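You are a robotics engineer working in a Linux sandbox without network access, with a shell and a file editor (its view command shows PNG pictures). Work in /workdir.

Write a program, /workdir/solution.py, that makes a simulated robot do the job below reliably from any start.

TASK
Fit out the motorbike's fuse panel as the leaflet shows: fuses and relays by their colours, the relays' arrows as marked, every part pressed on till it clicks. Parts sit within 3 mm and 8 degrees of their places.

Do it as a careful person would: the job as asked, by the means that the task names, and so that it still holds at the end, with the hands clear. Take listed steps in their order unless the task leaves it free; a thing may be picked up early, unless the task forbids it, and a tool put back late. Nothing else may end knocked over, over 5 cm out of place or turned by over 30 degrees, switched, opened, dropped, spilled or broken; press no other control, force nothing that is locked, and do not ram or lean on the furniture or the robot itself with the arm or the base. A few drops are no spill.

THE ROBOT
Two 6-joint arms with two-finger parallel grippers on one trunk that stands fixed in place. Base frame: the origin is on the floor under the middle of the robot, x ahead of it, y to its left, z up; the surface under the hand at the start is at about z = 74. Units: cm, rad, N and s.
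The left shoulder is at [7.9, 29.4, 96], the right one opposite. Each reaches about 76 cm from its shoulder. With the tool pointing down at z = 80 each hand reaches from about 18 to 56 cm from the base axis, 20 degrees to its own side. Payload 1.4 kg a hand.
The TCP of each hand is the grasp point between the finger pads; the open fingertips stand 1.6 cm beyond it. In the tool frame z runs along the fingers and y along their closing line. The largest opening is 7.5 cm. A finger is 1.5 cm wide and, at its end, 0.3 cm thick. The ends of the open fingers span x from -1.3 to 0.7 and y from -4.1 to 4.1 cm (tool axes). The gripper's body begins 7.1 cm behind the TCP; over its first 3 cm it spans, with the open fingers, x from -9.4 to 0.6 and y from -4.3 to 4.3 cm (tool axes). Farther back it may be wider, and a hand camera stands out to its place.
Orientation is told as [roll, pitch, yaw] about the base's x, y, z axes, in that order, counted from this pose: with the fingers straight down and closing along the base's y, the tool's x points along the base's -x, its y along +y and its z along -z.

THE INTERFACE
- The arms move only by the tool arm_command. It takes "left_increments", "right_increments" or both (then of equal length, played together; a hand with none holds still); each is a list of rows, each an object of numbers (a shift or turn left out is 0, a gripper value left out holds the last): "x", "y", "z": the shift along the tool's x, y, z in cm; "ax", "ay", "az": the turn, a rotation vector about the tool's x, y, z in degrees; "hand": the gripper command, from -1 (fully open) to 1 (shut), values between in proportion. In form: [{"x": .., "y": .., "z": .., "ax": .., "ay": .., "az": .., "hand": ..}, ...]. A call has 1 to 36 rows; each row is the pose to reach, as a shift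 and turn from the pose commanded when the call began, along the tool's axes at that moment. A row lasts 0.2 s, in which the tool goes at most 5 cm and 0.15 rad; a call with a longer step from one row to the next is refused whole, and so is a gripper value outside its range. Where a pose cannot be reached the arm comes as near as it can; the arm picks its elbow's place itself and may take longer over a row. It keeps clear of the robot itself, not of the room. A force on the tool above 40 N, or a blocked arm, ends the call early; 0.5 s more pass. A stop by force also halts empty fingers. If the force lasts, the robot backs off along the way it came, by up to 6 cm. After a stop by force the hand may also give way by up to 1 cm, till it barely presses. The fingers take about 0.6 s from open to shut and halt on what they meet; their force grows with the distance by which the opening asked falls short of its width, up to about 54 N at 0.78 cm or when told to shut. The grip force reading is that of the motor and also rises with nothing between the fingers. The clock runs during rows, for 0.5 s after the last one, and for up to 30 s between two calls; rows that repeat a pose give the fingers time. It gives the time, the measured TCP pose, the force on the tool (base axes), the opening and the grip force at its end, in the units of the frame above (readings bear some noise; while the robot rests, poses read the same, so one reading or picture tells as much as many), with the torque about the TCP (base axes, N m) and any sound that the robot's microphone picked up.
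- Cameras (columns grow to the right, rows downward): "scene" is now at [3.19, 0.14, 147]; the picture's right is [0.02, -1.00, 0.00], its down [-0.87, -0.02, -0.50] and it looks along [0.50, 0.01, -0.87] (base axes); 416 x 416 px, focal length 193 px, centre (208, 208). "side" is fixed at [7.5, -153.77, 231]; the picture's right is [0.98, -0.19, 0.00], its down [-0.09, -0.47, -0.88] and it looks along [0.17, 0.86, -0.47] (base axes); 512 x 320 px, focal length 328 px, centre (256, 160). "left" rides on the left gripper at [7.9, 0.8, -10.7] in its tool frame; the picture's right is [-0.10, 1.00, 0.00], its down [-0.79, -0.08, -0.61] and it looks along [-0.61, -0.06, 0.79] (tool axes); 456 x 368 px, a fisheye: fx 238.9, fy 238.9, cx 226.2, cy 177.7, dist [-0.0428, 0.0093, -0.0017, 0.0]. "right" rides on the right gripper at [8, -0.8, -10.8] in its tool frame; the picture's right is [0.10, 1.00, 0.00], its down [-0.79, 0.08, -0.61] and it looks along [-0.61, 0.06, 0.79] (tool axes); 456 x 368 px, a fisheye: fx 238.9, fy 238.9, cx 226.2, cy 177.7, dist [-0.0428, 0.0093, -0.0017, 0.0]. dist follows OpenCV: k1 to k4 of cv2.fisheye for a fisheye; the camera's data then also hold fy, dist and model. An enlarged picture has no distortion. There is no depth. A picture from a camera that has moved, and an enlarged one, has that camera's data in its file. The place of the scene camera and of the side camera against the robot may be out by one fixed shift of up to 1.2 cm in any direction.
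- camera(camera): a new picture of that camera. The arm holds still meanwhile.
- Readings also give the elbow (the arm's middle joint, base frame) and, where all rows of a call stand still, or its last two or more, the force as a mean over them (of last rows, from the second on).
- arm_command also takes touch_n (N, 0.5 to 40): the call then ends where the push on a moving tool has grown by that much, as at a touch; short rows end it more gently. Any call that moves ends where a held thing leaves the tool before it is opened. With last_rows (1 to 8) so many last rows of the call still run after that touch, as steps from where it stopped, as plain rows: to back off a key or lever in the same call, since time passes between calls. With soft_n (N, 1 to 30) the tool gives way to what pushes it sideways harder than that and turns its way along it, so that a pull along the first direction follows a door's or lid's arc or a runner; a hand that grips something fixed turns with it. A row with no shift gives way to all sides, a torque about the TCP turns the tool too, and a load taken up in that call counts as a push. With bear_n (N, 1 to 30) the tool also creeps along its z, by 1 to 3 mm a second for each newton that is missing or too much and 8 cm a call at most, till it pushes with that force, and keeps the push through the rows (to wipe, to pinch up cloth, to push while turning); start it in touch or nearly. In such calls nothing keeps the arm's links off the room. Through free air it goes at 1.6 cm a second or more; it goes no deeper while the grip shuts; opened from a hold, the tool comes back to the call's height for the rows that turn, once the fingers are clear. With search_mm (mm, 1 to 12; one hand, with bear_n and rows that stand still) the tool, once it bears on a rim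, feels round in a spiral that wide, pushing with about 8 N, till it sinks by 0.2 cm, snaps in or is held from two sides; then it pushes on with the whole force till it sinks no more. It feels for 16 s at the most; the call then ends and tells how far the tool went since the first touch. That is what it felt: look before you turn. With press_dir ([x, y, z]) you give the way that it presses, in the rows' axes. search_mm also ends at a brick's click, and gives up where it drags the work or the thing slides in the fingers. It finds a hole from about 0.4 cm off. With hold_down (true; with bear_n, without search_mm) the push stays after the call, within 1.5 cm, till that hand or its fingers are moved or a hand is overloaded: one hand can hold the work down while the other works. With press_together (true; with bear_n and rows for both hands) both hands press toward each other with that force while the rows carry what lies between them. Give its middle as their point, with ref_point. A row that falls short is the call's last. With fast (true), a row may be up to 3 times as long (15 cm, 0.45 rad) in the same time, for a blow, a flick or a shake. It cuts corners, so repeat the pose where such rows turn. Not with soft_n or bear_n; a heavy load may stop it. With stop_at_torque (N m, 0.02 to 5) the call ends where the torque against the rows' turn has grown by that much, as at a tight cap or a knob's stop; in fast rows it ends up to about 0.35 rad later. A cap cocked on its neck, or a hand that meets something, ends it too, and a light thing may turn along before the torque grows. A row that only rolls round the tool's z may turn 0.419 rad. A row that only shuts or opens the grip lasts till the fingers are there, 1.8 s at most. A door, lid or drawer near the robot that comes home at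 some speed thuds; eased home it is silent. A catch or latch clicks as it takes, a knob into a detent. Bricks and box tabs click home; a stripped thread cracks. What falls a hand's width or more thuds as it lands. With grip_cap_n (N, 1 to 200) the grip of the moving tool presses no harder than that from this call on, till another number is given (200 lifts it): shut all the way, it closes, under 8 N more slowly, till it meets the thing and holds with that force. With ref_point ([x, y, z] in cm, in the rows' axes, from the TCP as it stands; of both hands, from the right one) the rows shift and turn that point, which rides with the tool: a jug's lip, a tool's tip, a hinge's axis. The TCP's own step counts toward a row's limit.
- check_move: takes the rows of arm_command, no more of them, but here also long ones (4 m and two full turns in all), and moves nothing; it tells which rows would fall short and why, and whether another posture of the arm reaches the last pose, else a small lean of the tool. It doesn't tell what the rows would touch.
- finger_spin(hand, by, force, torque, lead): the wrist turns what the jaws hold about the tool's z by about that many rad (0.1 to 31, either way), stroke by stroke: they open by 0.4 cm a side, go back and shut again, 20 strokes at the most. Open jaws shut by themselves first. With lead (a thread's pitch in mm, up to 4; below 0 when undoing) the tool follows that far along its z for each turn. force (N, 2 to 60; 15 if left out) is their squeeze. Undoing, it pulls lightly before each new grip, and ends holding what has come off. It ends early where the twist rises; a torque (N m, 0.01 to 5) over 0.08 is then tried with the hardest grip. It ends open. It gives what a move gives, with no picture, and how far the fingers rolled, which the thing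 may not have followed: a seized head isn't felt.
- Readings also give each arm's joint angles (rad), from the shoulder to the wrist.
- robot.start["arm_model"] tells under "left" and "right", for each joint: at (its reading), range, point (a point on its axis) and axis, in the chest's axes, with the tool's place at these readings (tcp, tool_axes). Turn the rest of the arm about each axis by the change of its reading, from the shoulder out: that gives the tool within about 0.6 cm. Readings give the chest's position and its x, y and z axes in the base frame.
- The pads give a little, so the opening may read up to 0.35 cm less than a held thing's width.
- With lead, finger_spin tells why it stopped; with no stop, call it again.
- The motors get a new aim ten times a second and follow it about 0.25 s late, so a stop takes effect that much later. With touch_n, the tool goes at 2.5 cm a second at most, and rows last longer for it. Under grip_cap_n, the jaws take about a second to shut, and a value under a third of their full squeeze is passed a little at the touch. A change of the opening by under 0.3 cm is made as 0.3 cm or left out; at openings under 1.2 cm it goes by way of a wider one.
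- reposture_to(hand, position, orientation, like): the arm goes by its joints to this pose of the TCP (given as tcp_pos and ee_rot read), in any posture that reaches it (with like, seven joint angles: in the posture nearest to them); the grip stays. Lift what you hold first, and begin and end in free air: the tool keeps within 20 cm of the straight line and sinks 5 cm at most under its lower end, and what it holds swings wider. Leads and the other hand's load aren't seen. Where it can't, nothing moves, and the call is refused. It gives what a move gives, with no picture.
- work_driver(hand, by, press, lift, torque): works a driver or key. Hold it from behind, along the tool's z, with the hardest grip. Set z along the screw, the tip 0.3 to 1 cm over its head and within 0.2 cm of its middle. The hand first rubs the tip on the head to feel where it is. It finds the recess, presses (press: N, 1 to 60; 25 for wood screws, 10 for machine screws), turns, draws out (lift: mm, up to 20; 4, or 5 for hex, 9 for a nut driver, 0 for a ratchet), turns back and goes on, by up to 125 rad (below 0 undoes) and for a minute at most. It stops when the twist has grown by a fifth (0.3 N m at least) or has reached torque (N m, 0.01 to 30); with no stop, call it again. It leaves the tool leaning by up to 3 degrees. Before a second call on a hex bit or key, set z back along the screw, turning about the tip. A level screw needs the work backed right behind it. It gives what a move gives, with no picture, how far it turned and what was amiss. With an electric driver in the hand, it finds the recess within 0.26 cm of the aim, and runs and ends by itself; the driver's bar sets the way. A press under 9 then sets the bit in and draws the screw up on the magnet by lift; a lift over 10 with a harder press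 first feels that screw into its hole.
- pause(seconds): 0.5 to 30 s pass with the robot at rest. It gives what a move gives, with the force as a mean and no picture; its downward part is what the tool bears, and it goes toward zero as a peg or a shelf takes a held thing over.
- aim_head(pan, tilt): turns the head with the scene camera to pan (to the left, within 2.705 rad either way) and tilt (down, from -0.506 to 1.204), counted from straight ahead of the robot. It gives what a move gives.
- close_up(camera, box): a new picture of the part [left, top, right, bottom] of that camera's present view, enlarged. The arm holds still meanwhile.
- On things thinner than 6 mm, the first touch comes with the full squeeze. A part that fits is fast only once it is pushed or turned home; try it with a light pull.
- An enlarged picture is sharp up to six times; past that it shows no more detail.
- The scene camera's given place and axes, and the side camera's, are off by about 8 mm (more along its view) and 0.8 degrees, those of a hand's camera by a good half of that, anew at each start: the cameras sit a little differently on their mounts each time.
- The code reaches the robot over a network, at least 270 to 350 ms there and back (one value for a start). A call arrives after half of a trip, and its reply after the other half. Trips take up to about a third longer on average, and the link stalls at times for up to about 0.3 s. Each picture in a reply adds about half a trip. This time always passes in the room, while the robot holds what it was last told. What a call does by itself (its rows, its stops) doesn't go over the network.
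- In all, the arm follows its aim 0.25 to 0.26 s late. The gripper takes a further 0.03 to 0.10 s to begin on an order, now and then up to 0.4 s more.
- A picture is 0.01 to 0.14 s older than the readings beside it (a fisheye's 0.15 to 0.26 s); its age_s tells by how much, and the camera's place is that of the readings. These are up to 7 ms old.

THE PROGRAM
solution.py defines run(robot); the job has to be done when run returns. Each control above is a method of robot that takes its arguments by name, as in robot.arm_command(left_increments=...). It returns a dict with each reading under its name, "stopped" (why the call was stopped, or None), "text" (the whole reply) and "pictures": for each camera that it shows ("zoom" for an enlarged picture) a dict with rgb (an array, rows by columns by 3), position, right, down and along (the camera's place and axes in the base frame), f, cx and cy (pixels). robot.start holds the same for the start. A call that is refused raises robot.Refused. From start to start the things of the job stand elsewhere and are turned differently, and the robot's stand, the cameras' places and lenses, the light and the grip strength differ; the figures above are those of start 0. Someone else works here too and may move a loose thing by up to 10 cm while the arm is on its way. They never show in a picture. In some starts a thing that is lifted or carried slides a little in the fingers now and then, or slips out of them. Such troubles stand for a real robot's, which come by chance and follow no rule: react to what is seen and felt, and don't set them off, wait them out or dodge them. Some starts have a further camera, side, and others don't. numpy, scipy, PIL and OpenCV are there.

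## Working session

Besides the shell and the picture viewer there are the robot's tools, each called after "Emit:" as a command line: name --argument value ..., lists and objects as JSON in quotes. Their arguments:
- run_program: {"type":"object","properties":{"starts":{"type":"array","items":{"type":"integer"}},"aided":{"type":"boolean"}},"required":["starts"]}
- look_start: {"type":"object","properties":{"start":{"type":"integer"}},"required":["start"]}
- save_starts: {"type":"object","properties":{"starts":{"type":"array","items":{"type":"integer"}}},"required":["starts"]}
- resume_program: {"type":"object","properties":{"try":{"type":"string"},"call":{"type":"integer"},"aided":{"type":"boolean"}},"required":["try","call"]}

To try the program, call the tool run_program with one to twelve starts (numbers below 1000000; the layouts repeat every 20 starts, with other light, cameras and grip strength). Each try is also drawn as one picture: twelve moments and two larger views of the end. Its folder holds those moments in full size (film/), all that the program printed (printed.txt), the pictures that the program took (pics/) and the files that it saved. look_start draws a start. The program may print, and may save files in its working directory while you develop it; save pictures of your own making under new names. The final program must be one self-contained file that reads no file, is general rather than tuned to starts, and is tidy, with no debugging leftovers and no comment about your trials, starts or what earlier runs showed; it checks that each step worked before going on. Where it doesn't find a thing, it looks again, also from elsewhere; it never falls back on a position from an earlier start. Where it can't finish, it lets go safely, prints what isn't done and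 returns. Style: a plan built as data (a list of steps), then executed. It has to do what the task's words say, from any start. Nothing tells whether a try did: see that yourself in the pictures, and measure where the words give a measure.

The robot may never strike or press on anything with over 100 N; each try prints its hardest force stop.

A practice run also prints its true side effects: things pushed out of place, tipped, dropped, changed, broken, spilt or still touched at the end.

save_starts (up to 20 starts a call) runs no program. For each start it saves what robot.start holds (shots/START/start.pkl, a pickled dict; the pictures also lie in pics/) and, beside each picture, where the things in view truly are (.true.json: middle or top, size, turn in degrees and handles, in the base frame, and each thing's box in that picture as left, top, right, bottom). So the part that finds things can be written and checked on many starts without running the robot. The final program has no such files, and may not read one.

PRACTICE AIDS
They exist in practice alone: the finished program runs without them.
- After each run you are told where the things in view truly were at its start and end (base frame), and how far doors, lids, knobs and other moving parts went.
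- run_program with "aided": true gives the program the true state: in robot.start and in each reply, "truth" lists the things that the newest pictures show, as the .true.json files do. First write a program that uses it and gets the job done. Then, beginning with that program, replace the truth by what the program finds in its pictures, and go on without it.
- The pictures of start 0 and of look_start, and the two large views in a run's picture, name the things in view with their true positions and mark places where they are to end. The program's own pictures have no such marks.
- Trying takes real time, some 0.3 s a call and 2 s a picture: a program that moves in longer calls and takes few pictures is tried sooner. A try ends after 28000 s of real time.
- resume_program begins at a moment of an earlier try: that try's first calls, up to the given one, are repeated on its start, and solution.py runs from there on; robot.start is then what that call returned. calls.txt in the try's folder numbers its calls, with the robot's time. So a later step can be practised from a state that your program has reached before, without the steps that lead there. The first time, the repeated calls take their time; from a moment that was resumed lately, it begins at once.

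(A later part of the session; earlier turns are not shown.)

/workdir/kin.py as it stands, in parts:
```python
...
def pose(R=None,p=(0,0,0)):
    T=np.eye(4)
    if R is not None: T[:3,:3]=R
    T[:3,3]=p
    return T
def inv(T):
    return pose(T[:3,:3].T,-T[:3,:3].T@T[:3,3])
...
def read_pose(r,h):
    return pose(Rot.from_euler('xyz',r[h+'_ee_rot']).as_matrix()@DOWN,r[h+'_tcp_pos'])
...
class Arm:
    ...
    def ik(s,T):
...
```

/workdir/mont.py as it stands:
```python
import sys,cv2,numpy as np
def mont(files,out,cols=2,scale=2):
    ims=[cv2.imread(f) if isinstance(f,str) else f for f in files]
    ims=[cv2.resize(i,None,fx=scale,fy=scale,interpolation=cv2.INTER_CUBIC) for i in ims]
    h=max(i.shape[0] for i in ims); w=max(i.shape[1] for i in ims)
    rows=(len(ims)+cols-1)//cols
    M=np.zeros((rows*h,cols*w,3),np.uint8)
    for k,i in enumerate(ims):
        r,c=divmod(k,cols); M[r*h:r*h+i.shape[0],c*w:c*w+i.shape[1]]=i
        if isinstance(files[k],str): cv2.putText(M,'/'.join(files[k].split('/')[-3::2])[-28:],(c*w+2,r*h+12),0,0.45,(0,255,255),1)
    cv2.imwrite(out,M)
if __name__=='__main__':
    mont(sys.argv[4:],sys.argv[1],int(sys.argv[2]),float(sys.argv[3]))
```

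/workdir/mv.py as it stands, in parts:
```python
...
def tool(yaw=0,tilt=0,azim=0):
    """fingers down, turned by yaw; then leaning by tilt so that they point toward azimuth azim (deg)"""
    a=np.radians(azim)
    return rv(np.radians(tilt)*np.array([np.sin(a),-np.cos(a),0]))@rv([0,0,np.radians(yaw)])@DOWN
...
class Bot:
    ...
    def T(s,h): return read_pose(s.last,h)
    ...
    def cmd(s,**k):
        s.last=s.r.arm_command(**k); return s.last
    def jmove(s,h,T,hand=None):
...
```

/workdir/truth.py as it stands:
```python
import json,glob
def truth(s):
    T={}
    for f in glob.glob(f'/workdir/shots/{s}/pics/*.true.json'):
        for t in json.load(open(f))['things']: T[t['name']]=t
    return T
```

View /tmp/m.png

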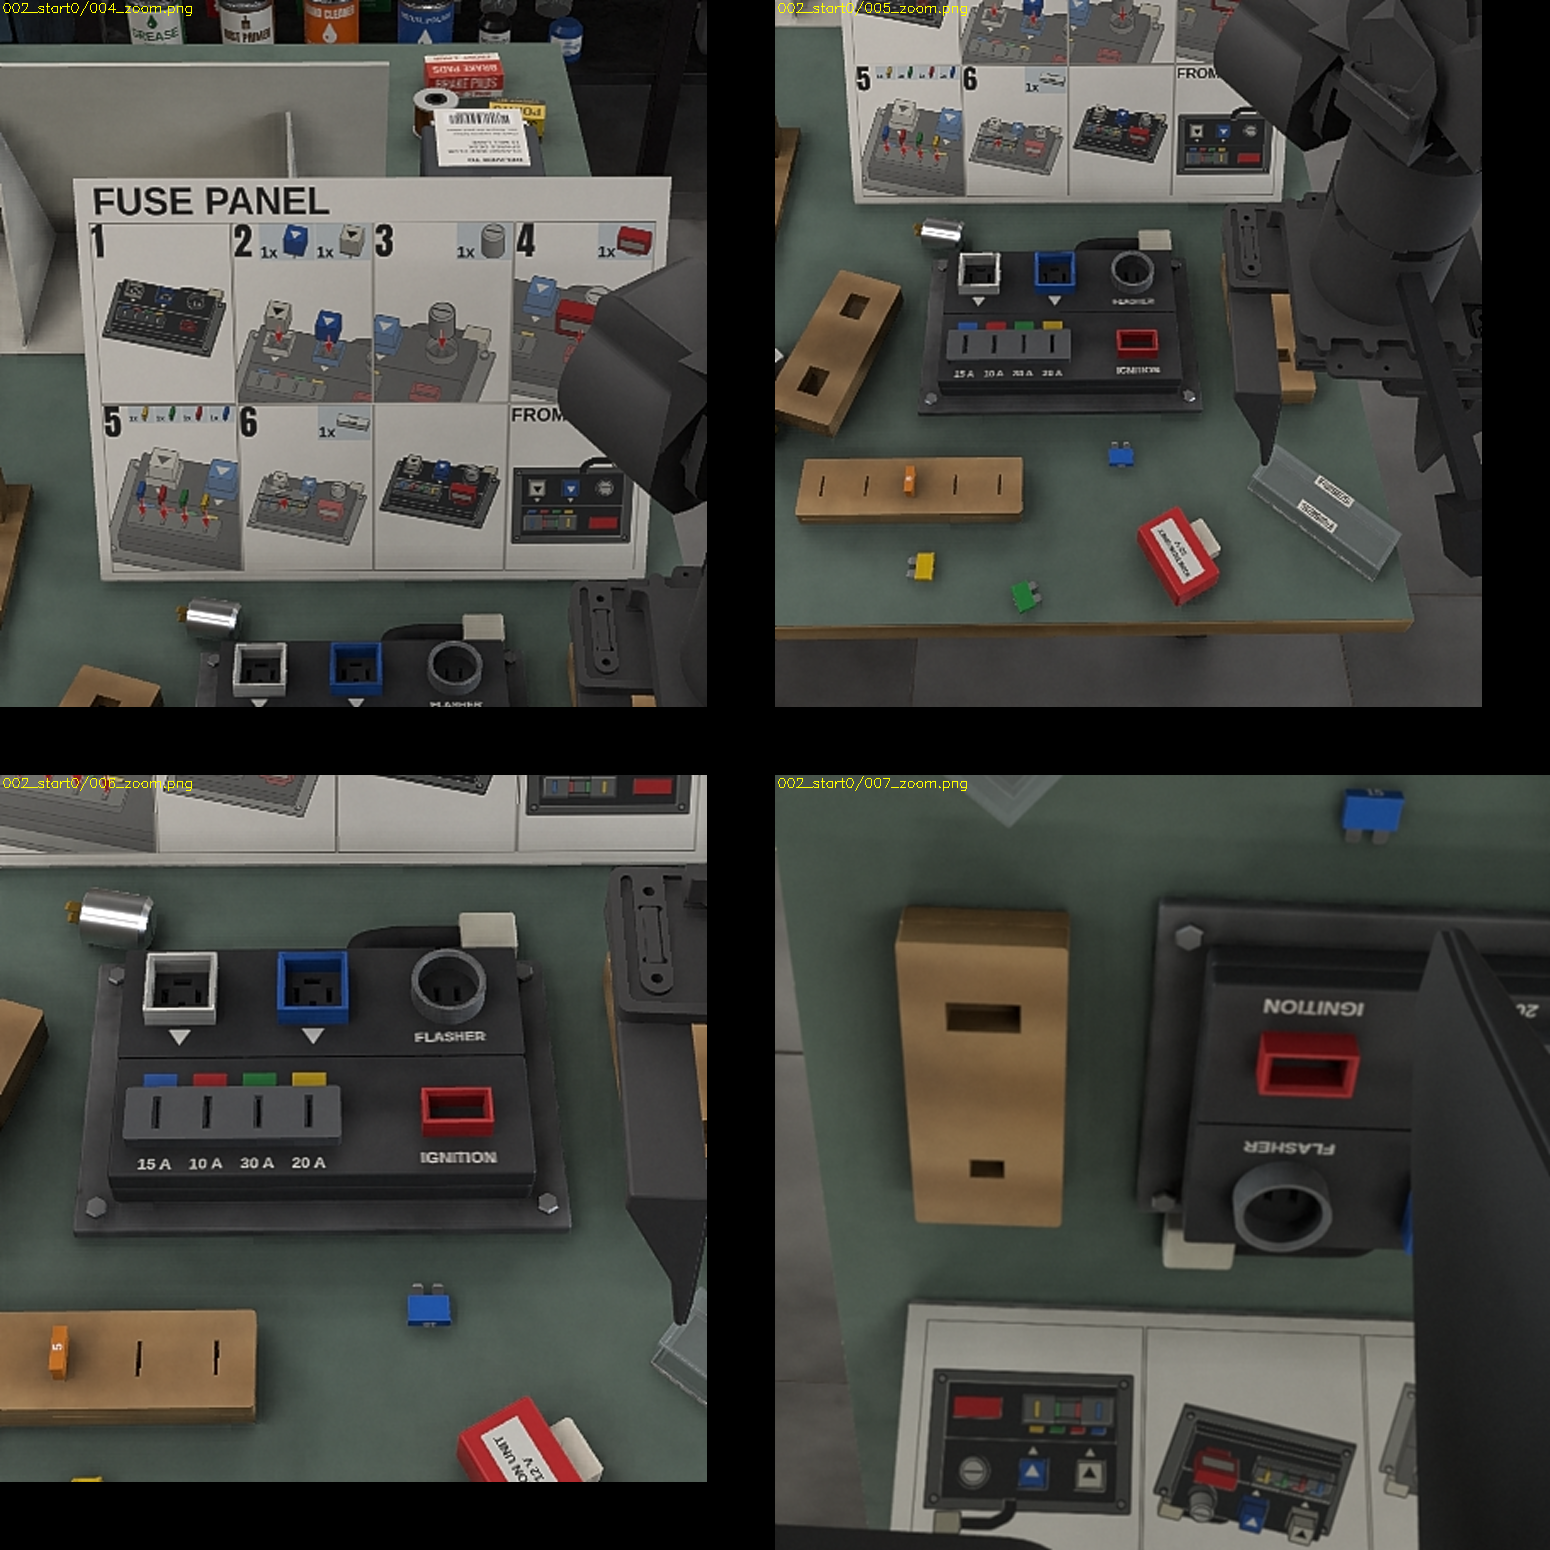

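```bash
cd /workdir; ls runs/003_start*/ runs/003_start1/pics; cat runs/003_start1/calls.txt
```

```text
runs/003_start1/:
calls.txt
film
film.png
pics
printed.txt
solution.py

runs/003_start1/pics:
000_left.json
000_left.png
000_right.json
000_right.png
000_scene.json
000_scene.png
000_side.json
000_side.png
005_scene.json
005_scene.png
006_zoom.json
006_zoom.png
007_zoom.json
007_zoom.png

runs/003_start12/:
calls.txt
film
film.png
pics
printed.txt
solution.py

runs/003_start6/:
calls.txt
film
film.png
pics
printed.txt
solution.py

runs/003_start8/:
calls.txt
film
film.png
pics
printed.txt
solution.py
1 2.3 s arm_command
2 6.9 s arm_command
3 8.4 s aim_head
4 8.7 s camera
5 9.2 s close_up
6 9.7 s close_up
```

```bash
cd /workdir; ls runs/003_start6/pics runs/003_start8/pics; python3 mont.py /tmp/m.png 2 1.8 runs/003_start*/pics/006_zoom.png
```

```text
runs/003_start6/pics:
000_left.json
000_left.png
000_right.json
000_right.png
000_scene.json
000_scene.png
000_side.json
000_side.png
005_scene.json
005_scene.png
006_zoom.json
006_zoom.png
007_zoom.json
007_zoom.png

runs/003_start8/pics:
000_left.json
000_left.png
000_right.json
000_right.png
000_scene.json
000_scene.png
000_side.json
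000_side.png
005_scene.json
005_scene.png
006_zoom.json
006_zoom.png
007_zoom.json
007_zoom.png
```

View /tmp/m.png

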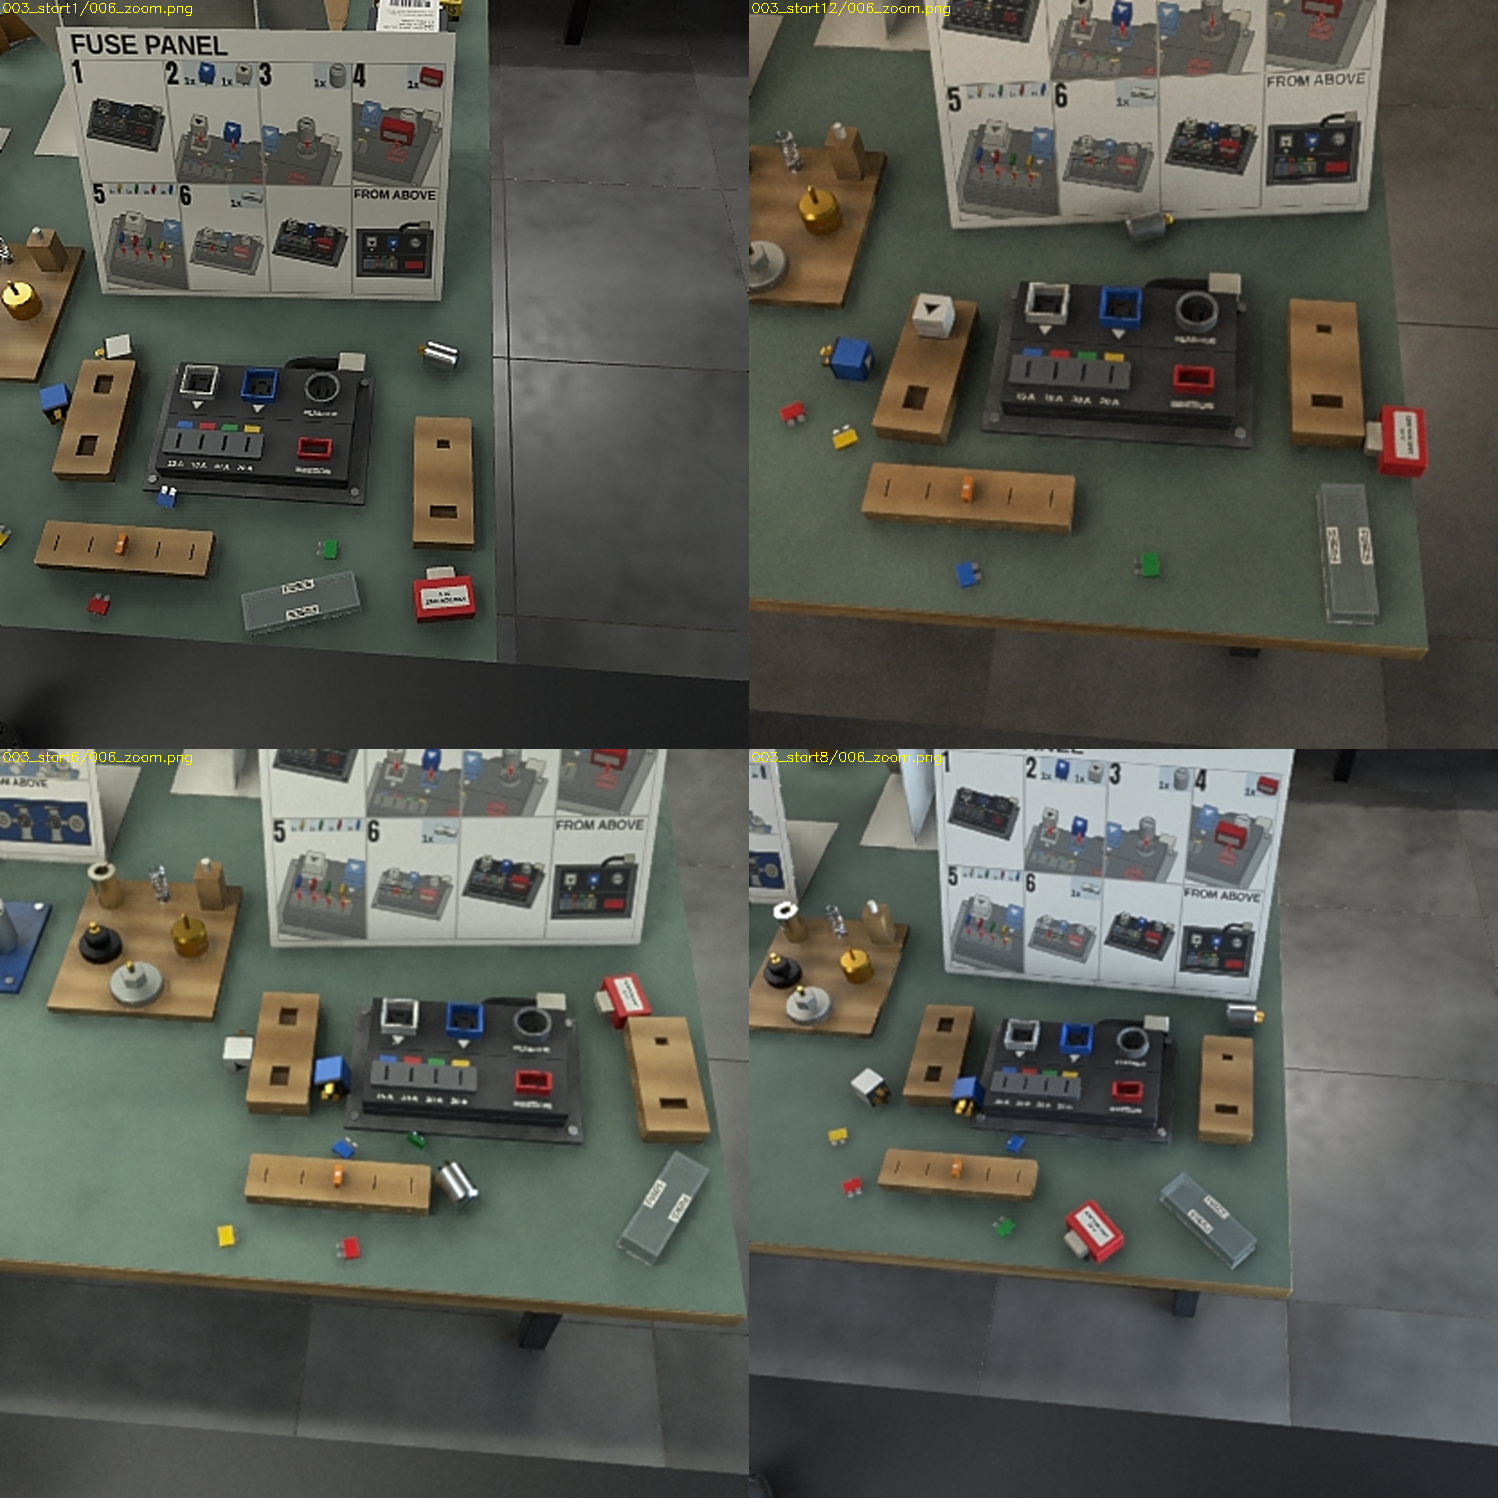

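```bash
cd /workdir; cat >> mv.py <<'E'
import cv2,pickle
def cam_pose(p):
    return pose(Rot.from_matrix(np.array([p['right'],p['down'],p['along']]).T).as_matrix(),p['position'])
def fish(p,X):
    X=np.asarray(X,float); r=np.hypot(X[...,0],X[...,1])+1e-9; th=np.arctan2(r,X[...,2]); k=p['dist']
    d=th*(1+k[0]*th**2+k[1]*th**4+k[2]*th**6+k[3]*th**8)
    return np.stack([p['cx']+p['f']*d*X[...,0]/r,p['cy']+p['fy']*d*X[...,1]/r],-1)
def mount(b,h): return inv(read_pose(b.r.start,h))@cam_pose(b.r.start['pictures'][h])
def zoom(b,h,X,half,tag=None):
    p=b.r.start['pictures'][h]; C=b.T(h)@mount(b,h); x=(inv(C)@np.r_[X,1])[:3]
    u=fish(p,x); s=p['f']*half/np.linalg.norm(x)
    box=[max(0,u[0]-s),max(0,u[1]-s),min(456,u[0]+s),min(368,u[1]+s)]
    r=b.r.close_up(camera=h,box=[int(round(v)) for v in box])
    z=r['pictures']['zoom']
    if tag: keep(b,z,h,tag)
    return z
def keep(b,z,h,tag):
    pickle.dump(dict(z,hand=h,read={k:v for k,v in b.last.items() if k not in('pictures','text')}),open(f'v_{tag}.pkl','wb'))
    cv2.imwrite(f'v_{tag}.png',z['rgb'][...,::-1])
def view_pose(b,h,X,R,dist,ray=(0,-0.35,1)):
    M=mount(b,h); ray=np.array(ray,float); ray/=np.linalg.norm(ray)
    return pose(R,np.array(X)-R@(M[:3,3]+M[:3,:3]@ray*dist))
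E
cat > solution.py <<'E'
import sys,os,time; sys.path.insert(0,'/workdir')
from mv import *
def run(robot):
    print(os.getcwd())
    b=Bot(robot)
    b.jmove('right',pose(tool(yaw=-50),[24,-56,100]))
    P=np.array([41.,13.5,78])
    h='left'
    for k,(yaw,tilt,az,d) in enumerate([(0,0,0,24),(0,25,0,22),(-60,20,-60,22),(50,0,0,24),(-100,25,-100,22),(0,-15,0,26),(-30,45,-30,22)]):
        if b.jmove(h,view_pose(b,h,P,tool(yaw,tilt,az),d)):
            robot.pause(seconds=0.5)
            b.last=robot.pause(seconds=0.5)
            keep(b,robot.camera(camera=h)['pictures'][h],h,f'L{k}')
            zoom(b,h,P,12,f'Lz{k}')
    b.jmove('left',pose(tool(yaw=50),[24,56,100]))
    h='right'
    for k,(yaw,tilt,az,d) in enumerate([(0,0,0,24),(45,25,45,22),(90,20,90,22),(130,0,0,24),(60,45,60,22)]):
        if b.jmove(h,view_pose(b,h,P,tool(yaw,tilt,az),d)):
            b.last=robot.pause(seconds=0.5)
            keep(b,robot.camera(camera=h)['pictures'][h],h,f'R{k}')
            zoom(b,h,P,12,f'Rz{k}')
E
```

```text
(no output)
```

Emit:
run_program --starts '[1]' --aided true

```text
start 1: the program ran to its end; ended at 67 s after 44 calls; force stops 0; side effects: none; picture: runs/004_start1/film.png
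truly, at the start (base frame, cm): yellow blade fuse middle [27.3, 40.6, 74.3], turned -26.0 degrees; red blade fuse middle [21.4, 28.6, 74.3], turned -8.0 degrees; blue blade fuse middle [32.6, 24.4, 74.6], turned 172.0 degrees; green blade fuse middle [28.3, 7.1, 74.3], turned 90.0 degrees; white relay middle [49.5, 34.0, 75.4], turned -70.0 degrees; blue relay middle [42.0, 38.5, 75.4], turned 25.0 degrees; flasher can middle [51.8, -3.3, 75.5], turned -108.0 degrees; red ignition unit middle [24.4, -4.6, 75.2], turned 99.0 degrees; clear fuse lid middle [22.6, 8.9, 75.2], turned -73.0 degrees; orange blade fuse middle [26.5, 27.0, 76.3], turned -90.0 degrees; flasher stand middle [36.1, -4.3, 75.2], turned -88.0 degrees; fuse stand middle [26.5, 27.0, 75.0], turned -90.0 degrees; relay stand middle [40.9, 33.7, 75.2], turned -88.0 degrees; float chamber lid middle [48.7, 51.2, 77.2], turned -90.0 degrees; brass float middle [55.2, 46.5, 77.8], turned -90.0 degrees; carburettor parts board middle [55.5, 51.5, 77.0], turned -90.0 degrees
truly, at the end (base frame, cm): yellow blade fuse middle [27.3, 40.6, 74.3], turned -26.0 degrees; red blade fuse middle [21.4, 28.6, 74.3], turned -8.0 degrees; blue blade fuse middle [32.6, 24.4, 74.6], turned 172.0 degrees; green blade fuse middle [28.3, 7.1, 74.3], turned 90.0 degrees; white relay middle [49.5, 34.0, 75.4], turned -70.0 degrees; blue relay middle [42.0, 38.5, 75.4], turned 25.0 degrees; flasher can middle [51.8, -3.3, 75.5], turned -108.0 degrees; red ignition unit middle [24.4, -4.6, 75.2], turned 99.0 degrees; clear fuse lid middle [22.6, 8.9, 75.2], turned -73.0 degrees; flasher stand middle [36.1, -4.3, 75.2], turned -88.0 degrees; orange blade fuse middle [26.5, 27.0, 76.3], turned -90.0 degrees; fuse stand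 middle [26.5, 27.0, 75.0], turned -90.0 degrees; relay stand middle [40.9, 33.7, 75.2], turned -88.0 degrees; fuse panel leaflet middle [69.3, 17.8, 87.3], turned -87.0 degrees; float chamber lid middle [48.7, 51.2, 77.2], turned -90.0 degrees; black carburettor top middle [54.0, 56.5, 77.2], turned -90.0 degrees
/workdir/runs/004_start1
unreachable left [0.34029628 1.22852413 0.2402     1.92027757 1.48430342 0.3295352 ] -0.38438757473022633
unreachable right [0.83147143 1.26522224 0.2402     1.63617041 1.57079633 0.83147143] -0.2
unreachable right [ 0.97516482  1.25416698  0.2402      1.64722568  1.57079633 -1.29376321] -0.2
```

```bash
cd /workdir; ls runs/004_start1/*.png; python3 mont.py /tmp/m.png 3 1.3 runs/004_start1/v_*z*.png;  python3 mont.py /tmp/m2.png 3 1 runs/004_start1/v_[LR][0-9].png
```

```text
runs/004_start1/film.png
runs/004_start1/v_L0.png
runs/004_start1/v_L1.png
runs/004_start1/v_L2.png
runs/004_start1/v_L3.png
runs/004_start1/v_L4.png
runs/004_start1/v_L6.png
runs/004_start1/v_Lz0.png
runs/004_start1/v_Lz1.png
runs/004_start1/v_Lz2.png
runs/004_start1/v_Lz3.png
runs/004_start1/v_Lz4.png
runs/004_start1/v_Lz6.png
runs/004_start1/v_R1.png
runs/004_start1/v_R2.png
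runs/004_start1/v_R4.png
runs/004_start1/v_Rz1.png
runs/004_start1/v_Rz2.png
runs/004_start1/v_Rz4.png
```

View /tmp/m.png

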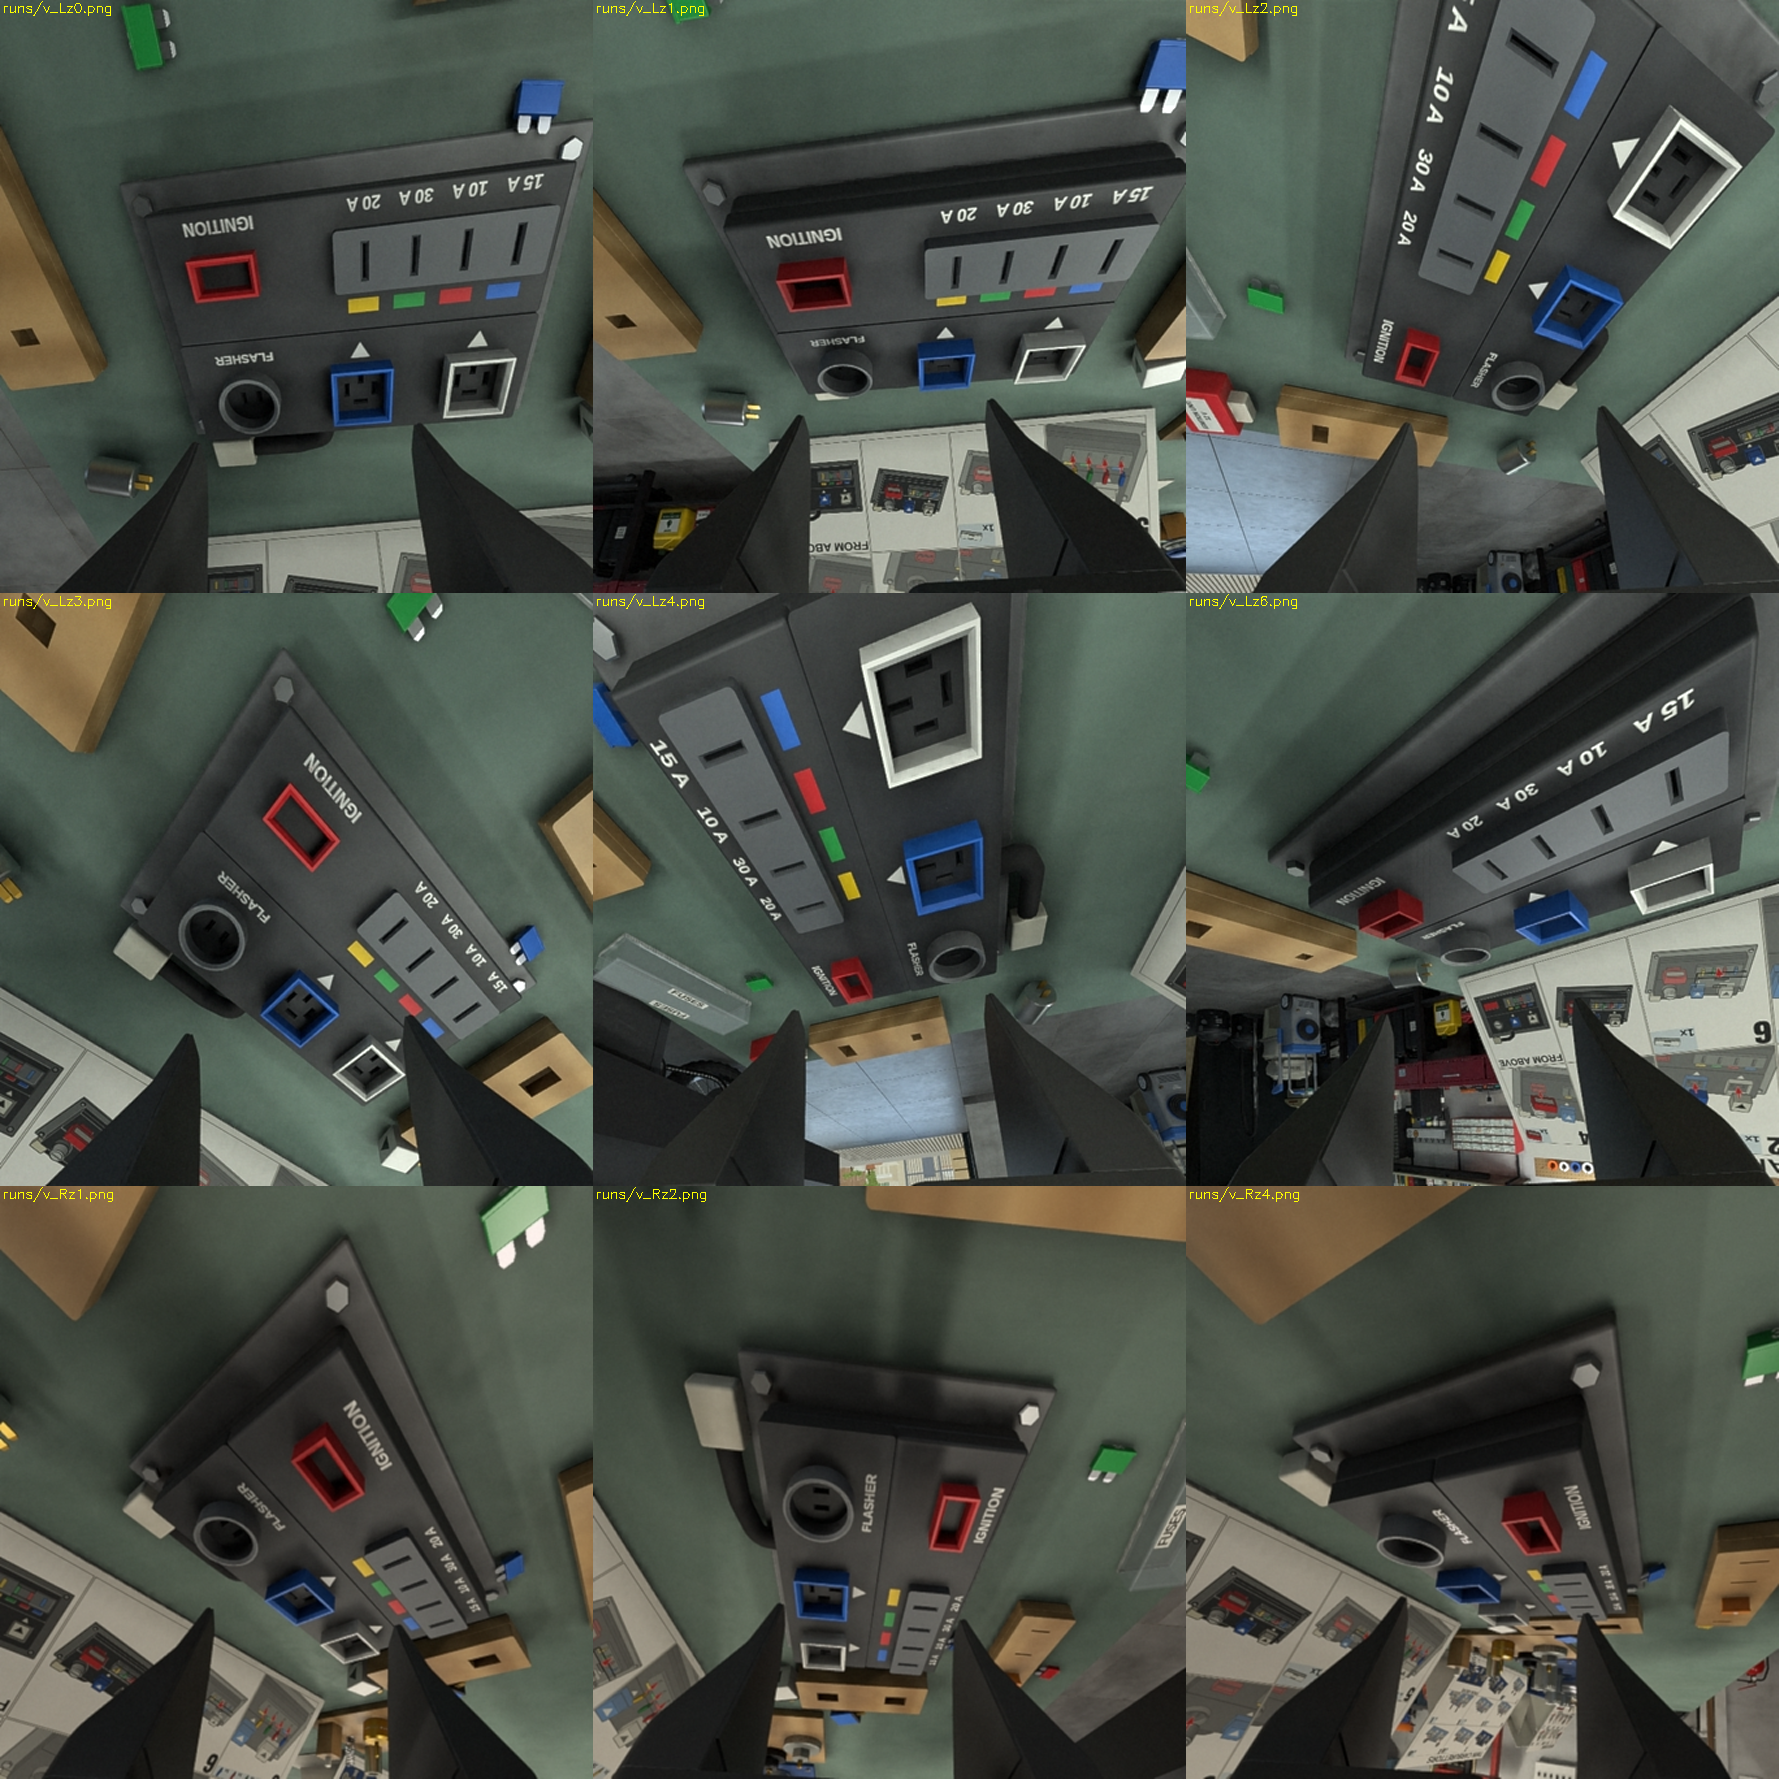

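```bash
cd /workdir; cat > solution.py <<'E'
import sys,os,time; sys.path.insert(0,'/workdir')
from mv import *
from truth import truth
def run(robot):
    b=Bot(robot); T=truth(0)
    b.jmove('right',pose(tool(yaw=-50),[24,-56,100]))
    def look(h,name,tag,views,half):
        P=np.array(T[name]['centre'])
        for k,(yaw,tilt,az,d) in enumerate(views):
            if b.jmove(h,view_pose(b,h,P,tool(yaw,tilt,az),d,ray=(0,-0.25,1))):
                b.last=robot.pause(seconds=0.5)
                zoom(b,h,P,half,f'{tag}{k}')
    look('left','yellow blade fuse','y',[(0,0,0,20),(-90,20,-90,22),(60,0,0,20)],2.6)
    look('left','blue relay','b',[(0,0,0,22),(-80,20,-80,24),(70,10,70,24)],3.6)
    look('left','white relay','w',[(-20,10,0,22),(-80,20,-80,24),(70,10,70,24)],3.6)
    look('left','flasher can','f',[(-30,25,-10,24),(-80,30,-60,24)],4)
    b.jmove('left',pose(tool(yaw=50),[24,56,100]))
    look('right','red ignition unit','i',[(0,0,0,24),(90,20,90,24),(-50,0,0,24)],5)
    look('right','clear fuse lid','l',[(0,0,0,24),(90,20,90,24),(-50,10,-50,24)],7)
E
```

```text
(no output)
```

Emit:
run_program --starts '[0]'

```text
start 0: the program ran to its end; ended at 106 s after 53 calls; force stops 0; side effects: none; picture: runs/005_start0/film.png
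truly, at the start (base frame, cm): yellow blade fuse middle [31.0, 10.9, 74.3], turned 90.0 degrees; red blade fuse middle [30.7, 29.9, 74.3], turned -55.0 degrees; blue blade fuse middle [39.7, -4.4, 74.3], turned -1.0 degrees; green blade fuse middle [28.9, 3.0, 74.3], turned -67.0 degrees; white relay middle [46.9, 26.0, 75.4], turned -44.0 degrees; blue relay middle [41.2, 25.5, 75.4], turned 138.0 degrees; flasher can middle [61.2, 11.9, 75.5], turned -102.0 degrees; red ignition unit middle [31.6, -8.6, 75.2], turned -152.0 degrees; clear fuse lid middle [34.6, -19.5, 75.2], turned 49.0 degrees; orange blade fuse middle [36.5, 12.0, 76.3], turned -90.0 degrees; fuse stand middle [36.5, 12.0, 75.0], turned -90.0 degrees; relay stand middle [48.9, 19.6, 75.2], turned -108.0 degrees; float chamber lid middle [58.7, 36.2, 77.2], turned -90.0 degrees; flasher stand middle [51.0, -17.5, 75.2], turned -90.0 degrees; brass float middle [65.2, 31.5, 77.8], turned -90.0 degrees; carburettor parts board middle [65.5, 36.5, 77.0], turned -90.0 degrees
truly, at the end (base frame, cm): yellow blade fuse middle [31.0, 10.9, 74.3], turned 90.0 degrees; red blade fuse middle [30.7, 29.9, 74.3], turned -55.0 degrees; blue blade fuse middle [39.7, -4.4, 74.3], turned -1.0 degrees; green blade fuse middle [28.9, 3.0, 74.3], turned -67.0 degrees; white relay middle [46.9, 26.0, 75.4], turned -44.0 degrees; blue relay middle [41.2, 25.5, 75.4], turned 138.0 degrees; flasher can middle [61.2, 11.9, 75.5], turned -102.0 degrees; red ignition unit middle [31.6, -8.6, 75.2], turned -152.0 degrees; clear fuse lid middle [34.6, -19.5, 75.2], turned 49.0 degrees; flasher stand middle [51.0, -17.5, 75.2], turned -90.0 degrees; orange blade fuse middle [36.5, 12.0, 76.3], turned -90.0 degrees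; fuse stand middle [36.5, 12.0, 75.0], turned -90.0 degrees; relay stand middle [48.9, 19.6, 75.2], turned -108.0 degrees
```

```bash
cd /workdir; python3 mont.py /tmp/m.png 5 0.85 runs/005_start0/v_*.png
```

```text
(no output)
```

View /tmp/m.png

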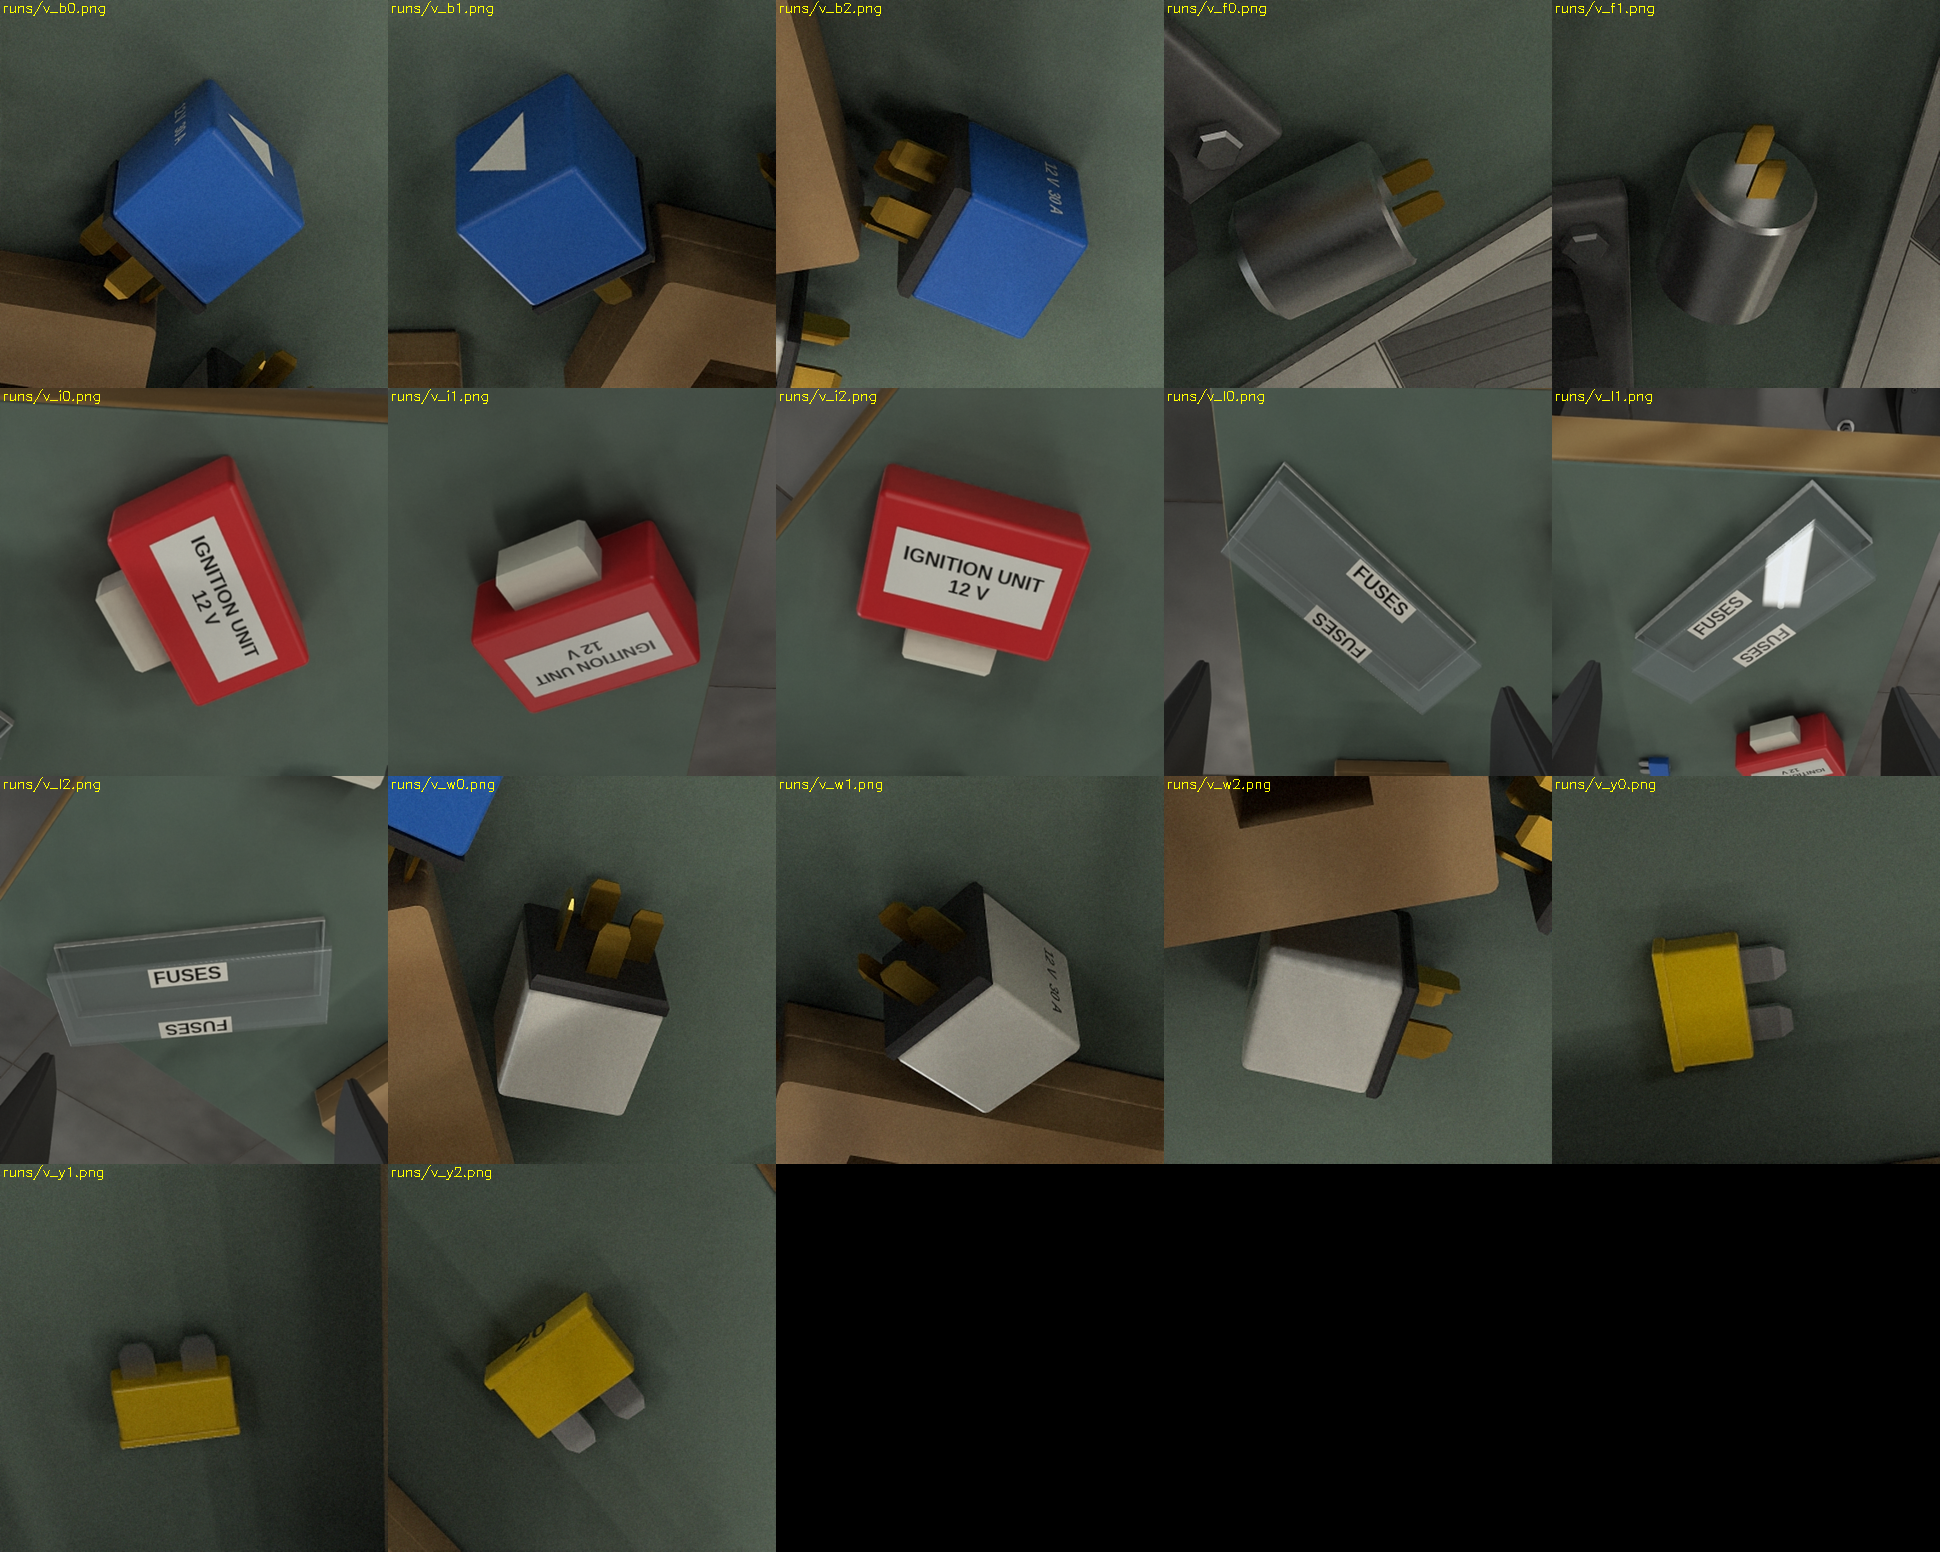

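```bash
cd /workdir; cat > solution.py <<'E'
import sys,os,time; sys.path.insert(0,'/workdir')
from mv import *
def run(robot):
    b=Bot(robot)
    b.jmove('right',pose(tool(yaw=-50),[24,-56,100]))
    b.last=robot.aim_head(pan=0.2,tilt=0.75)
    p=robot.camera(camera='scene')['pictures']['scene']; C=cam_pose(p)
    a=b.arm['left']; k=0
    for axis,sg,hands in((1,1,[1]),(1,-1,[1]),(0,1,[-1,1]),(0,-1,[-1,0,1])):
        best=(-1,None)
        for X in [(x,y,z) for x in(35,40,45,50) for y in(-10,0,10) for z in(100,108,116)]:
            v=np.array(X)-C[:3,3]; v/=np.linalg.norm(v); v*=sg
            e1=np.cross(v,[0,0,1]); e1/=np.linalg.norm(e1); e2=np.cross(v,e1)
            for t in np.radians(np.arange(0,360,10)):
                z=np.cos(t)*e1+np.sin(t)*e2
                R=np.array([v,np.cross(z,v),z]).T if axis==0 else np.array([np.cross(v,z),v,z]).T
                m=a.ik(pose(R,X))[1]
                if m>best[0]: best=(m,pose(R,X))
        print(axis,sg,best[0])
        if best[0]<0: continue
        b.jmove('left',best[1])
        for hd in hands:
            b.cmd(left_increments=[{'hand':hd}]*4)
            print(b.last['left_gripper_width'],b.last['left_gripper_force'])
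            T=b.T('left')
            for off,half in(((0,0,-9),18),((0,0,-2),6)):
                x=(inv(C)@T@np.r_[off,1])[:3]; u=x[:2]/x[2]*p['f']+[p['cx'],p['cy']]; s=p['f']*half/x[2]
                z=robot.close_up(camera='scene',box=[int(v) for v in(u[0]-s,u[1]-s,u[0]+s,u[1]+s)])['pictures']['zoom']
                keep(b,z,'scene',f'g{k:02d}');k+=1
            if axis==0 and sg==-1: zoom(b,'left',T[:3,3],5,f'h{k}')
E
```

```text
(no output)
```

Emit:
run_program --starts '[1]'

```text
start 1: the program ran to its end; ended at 50 s after 31 calls; force stops 0; side effects: none; picture: runs/006_start1/film.png
truly, at the start (base frame, cm): yellow blade fuse middle [27.3, 40.6, 74.3], turned -26.0 degrees; red blade fuse middle [21.4, 28.6, 74.3], turned -8.0 degrees; blue blade fuse middle [32.6, 24.4, 74.6], turned 172.0 degrees; green blade fuse middle [28.3, 7.1, 74.3], turned 90.0 degrees; white relay middle [49.5, 34.0, 75.4], turned -70.0 degrees; blue relay middle [42.0, 38.5, 75.4], turned 25.0 degrees; flasher can middle [51.8, -3.3, 75.5], turned -108.0 degrees; red ignition unit middle [24.4, -4.6, 75.2], turned 99.0 degrees; clear fuse lid middle [22.6, 8.9, 75.2], turned -73.0 degrees; orange blade fuse middle [26.5, 27.0, 76.3], turned -90.0 degrees; flasher stand middle [36.1, -4.3, 75.2], turned -88.0 degrees; fuse stand middle [26.5, 27.0, 75.0], turned -90.0 degrees; relay stand middle [40.9, 33.7, 75.2], turned -88.0 degrees; float chamber lid middle [48.7, 51.2, 77.2], turned -90.0 degrees; brass float middle [55.2, 46.5, 77.8], turned -90.0 degrees; carburettor parts board middle [55.5, 51.5, 77.0], turned -90.0 degrees
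truly, at the end (base frame, cm): yellow blade fuse middle [27.3, 40.6, 74.3], turned -26.0 degrees; red blade fuse middle [21.4, 28.6, 74.3], turned -8.0 degrees; blue blade fuse middle [32.6, 24.4, 74.6], turned 172.0 degrees; green blade fuse middle [28.3, 7.1, 74.3], turned 90.0 degrees; white relay middle [49.5, 34.0, 75.4], turned -70.0 degrees; blue relay middle [42.0, 38.5, 75.4], turned 25.0 degrees; flasher can middle [51.8, -3.3, 75.5], turned -108.0 degrees; red ignition unit middle [24.4, -4.6, 75.2], turned 99.0 degrees; clear fuse lid middle [22.6, 8.9, 75.2], turned -73.0 degrees; flasher stand middle [36.1, -4.3, 75.2], turned -88.0 degrees; orange blade fuse middle [26.5, 27.0, 76.3], turned -90.0 degrees; fuse stand middle [26.5, 27.0, 75.0], turned -90.0 degrees; relay stand middle [40.9, 33.7, 75.2], turned -88.0 degrees; fuse panel leaflet middle [69.3, 17.8, 87.3], turned -87.0 degrees
1 1 0.5533939278871705
0.0 45.3
1 -1 0.1093460959182404
0.0 44.7
0 1 0.6129377163782126
7.49 0.0
0.0 45.4
0 -1 0.24644077557176658
7.46 0.1
3.77 0.0
0.0 45.1
```

```bash
cd /workdir; cat > /tmp/g.py <<'E'
import sys,glob; sys.path.insert(0,'/workdir')
from mv import *; from mont import mont
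ims=[]
for f in sorted(glob.glob('runs/006_start1/v_g*.pkl')):
    z=pickle.load(open(f,'rb')); C=cam_pose(z); T=read_pose(z['read'],'left'); M=inv(C)@T
    k=int(f[-6:-4]); half=18 if k%2==0 else 6; zc=-9 if k%2==0 else -2
    ax=1 if abs(M[2,0])>abs(M[2,1]) else 0
    g=np.linspace(-half,half,480); U,V=np.meshgrid(g,g+zc)
    P=np.zeros(U.shape+(4,));P[...,ax]=U;P[...,2]=V;P[...,3]=1
    x=P@M.T; u=(x[...,:2]/x[...,2:3]*z['f']+[z['cx'],z['cy']]).astype(np.float32)
    im=cv2.remap(np.ascontiguousarray(z['rgb'][...,::-1]),u[...,0],u[...,1],cv2.INTER_CUBIC)
    im=(255*(im/255.)**0.6).astype(np.uint8)
    st=5 if half>10 else 1
    for a in range(-30,30,st):
        for c in range(-30,30,st):
            cv2.circle(im,(int((a+half)/2/half*479+.5),int((c-zc+half)/2/half*479+.5)),1 if (a or c) else 3,(0,0,255),-1)
    cv2.putText(im,'%d %s'%(k,'xy'[ax]),(2,14),0,.5,(0,255,255)); ims.append(im)
mont([ims[i] for i in range(min(len(ims),12))],'/tmp/m.png',4,1)
E
python3 /tmp/g.py
```

```text
(no output)
```

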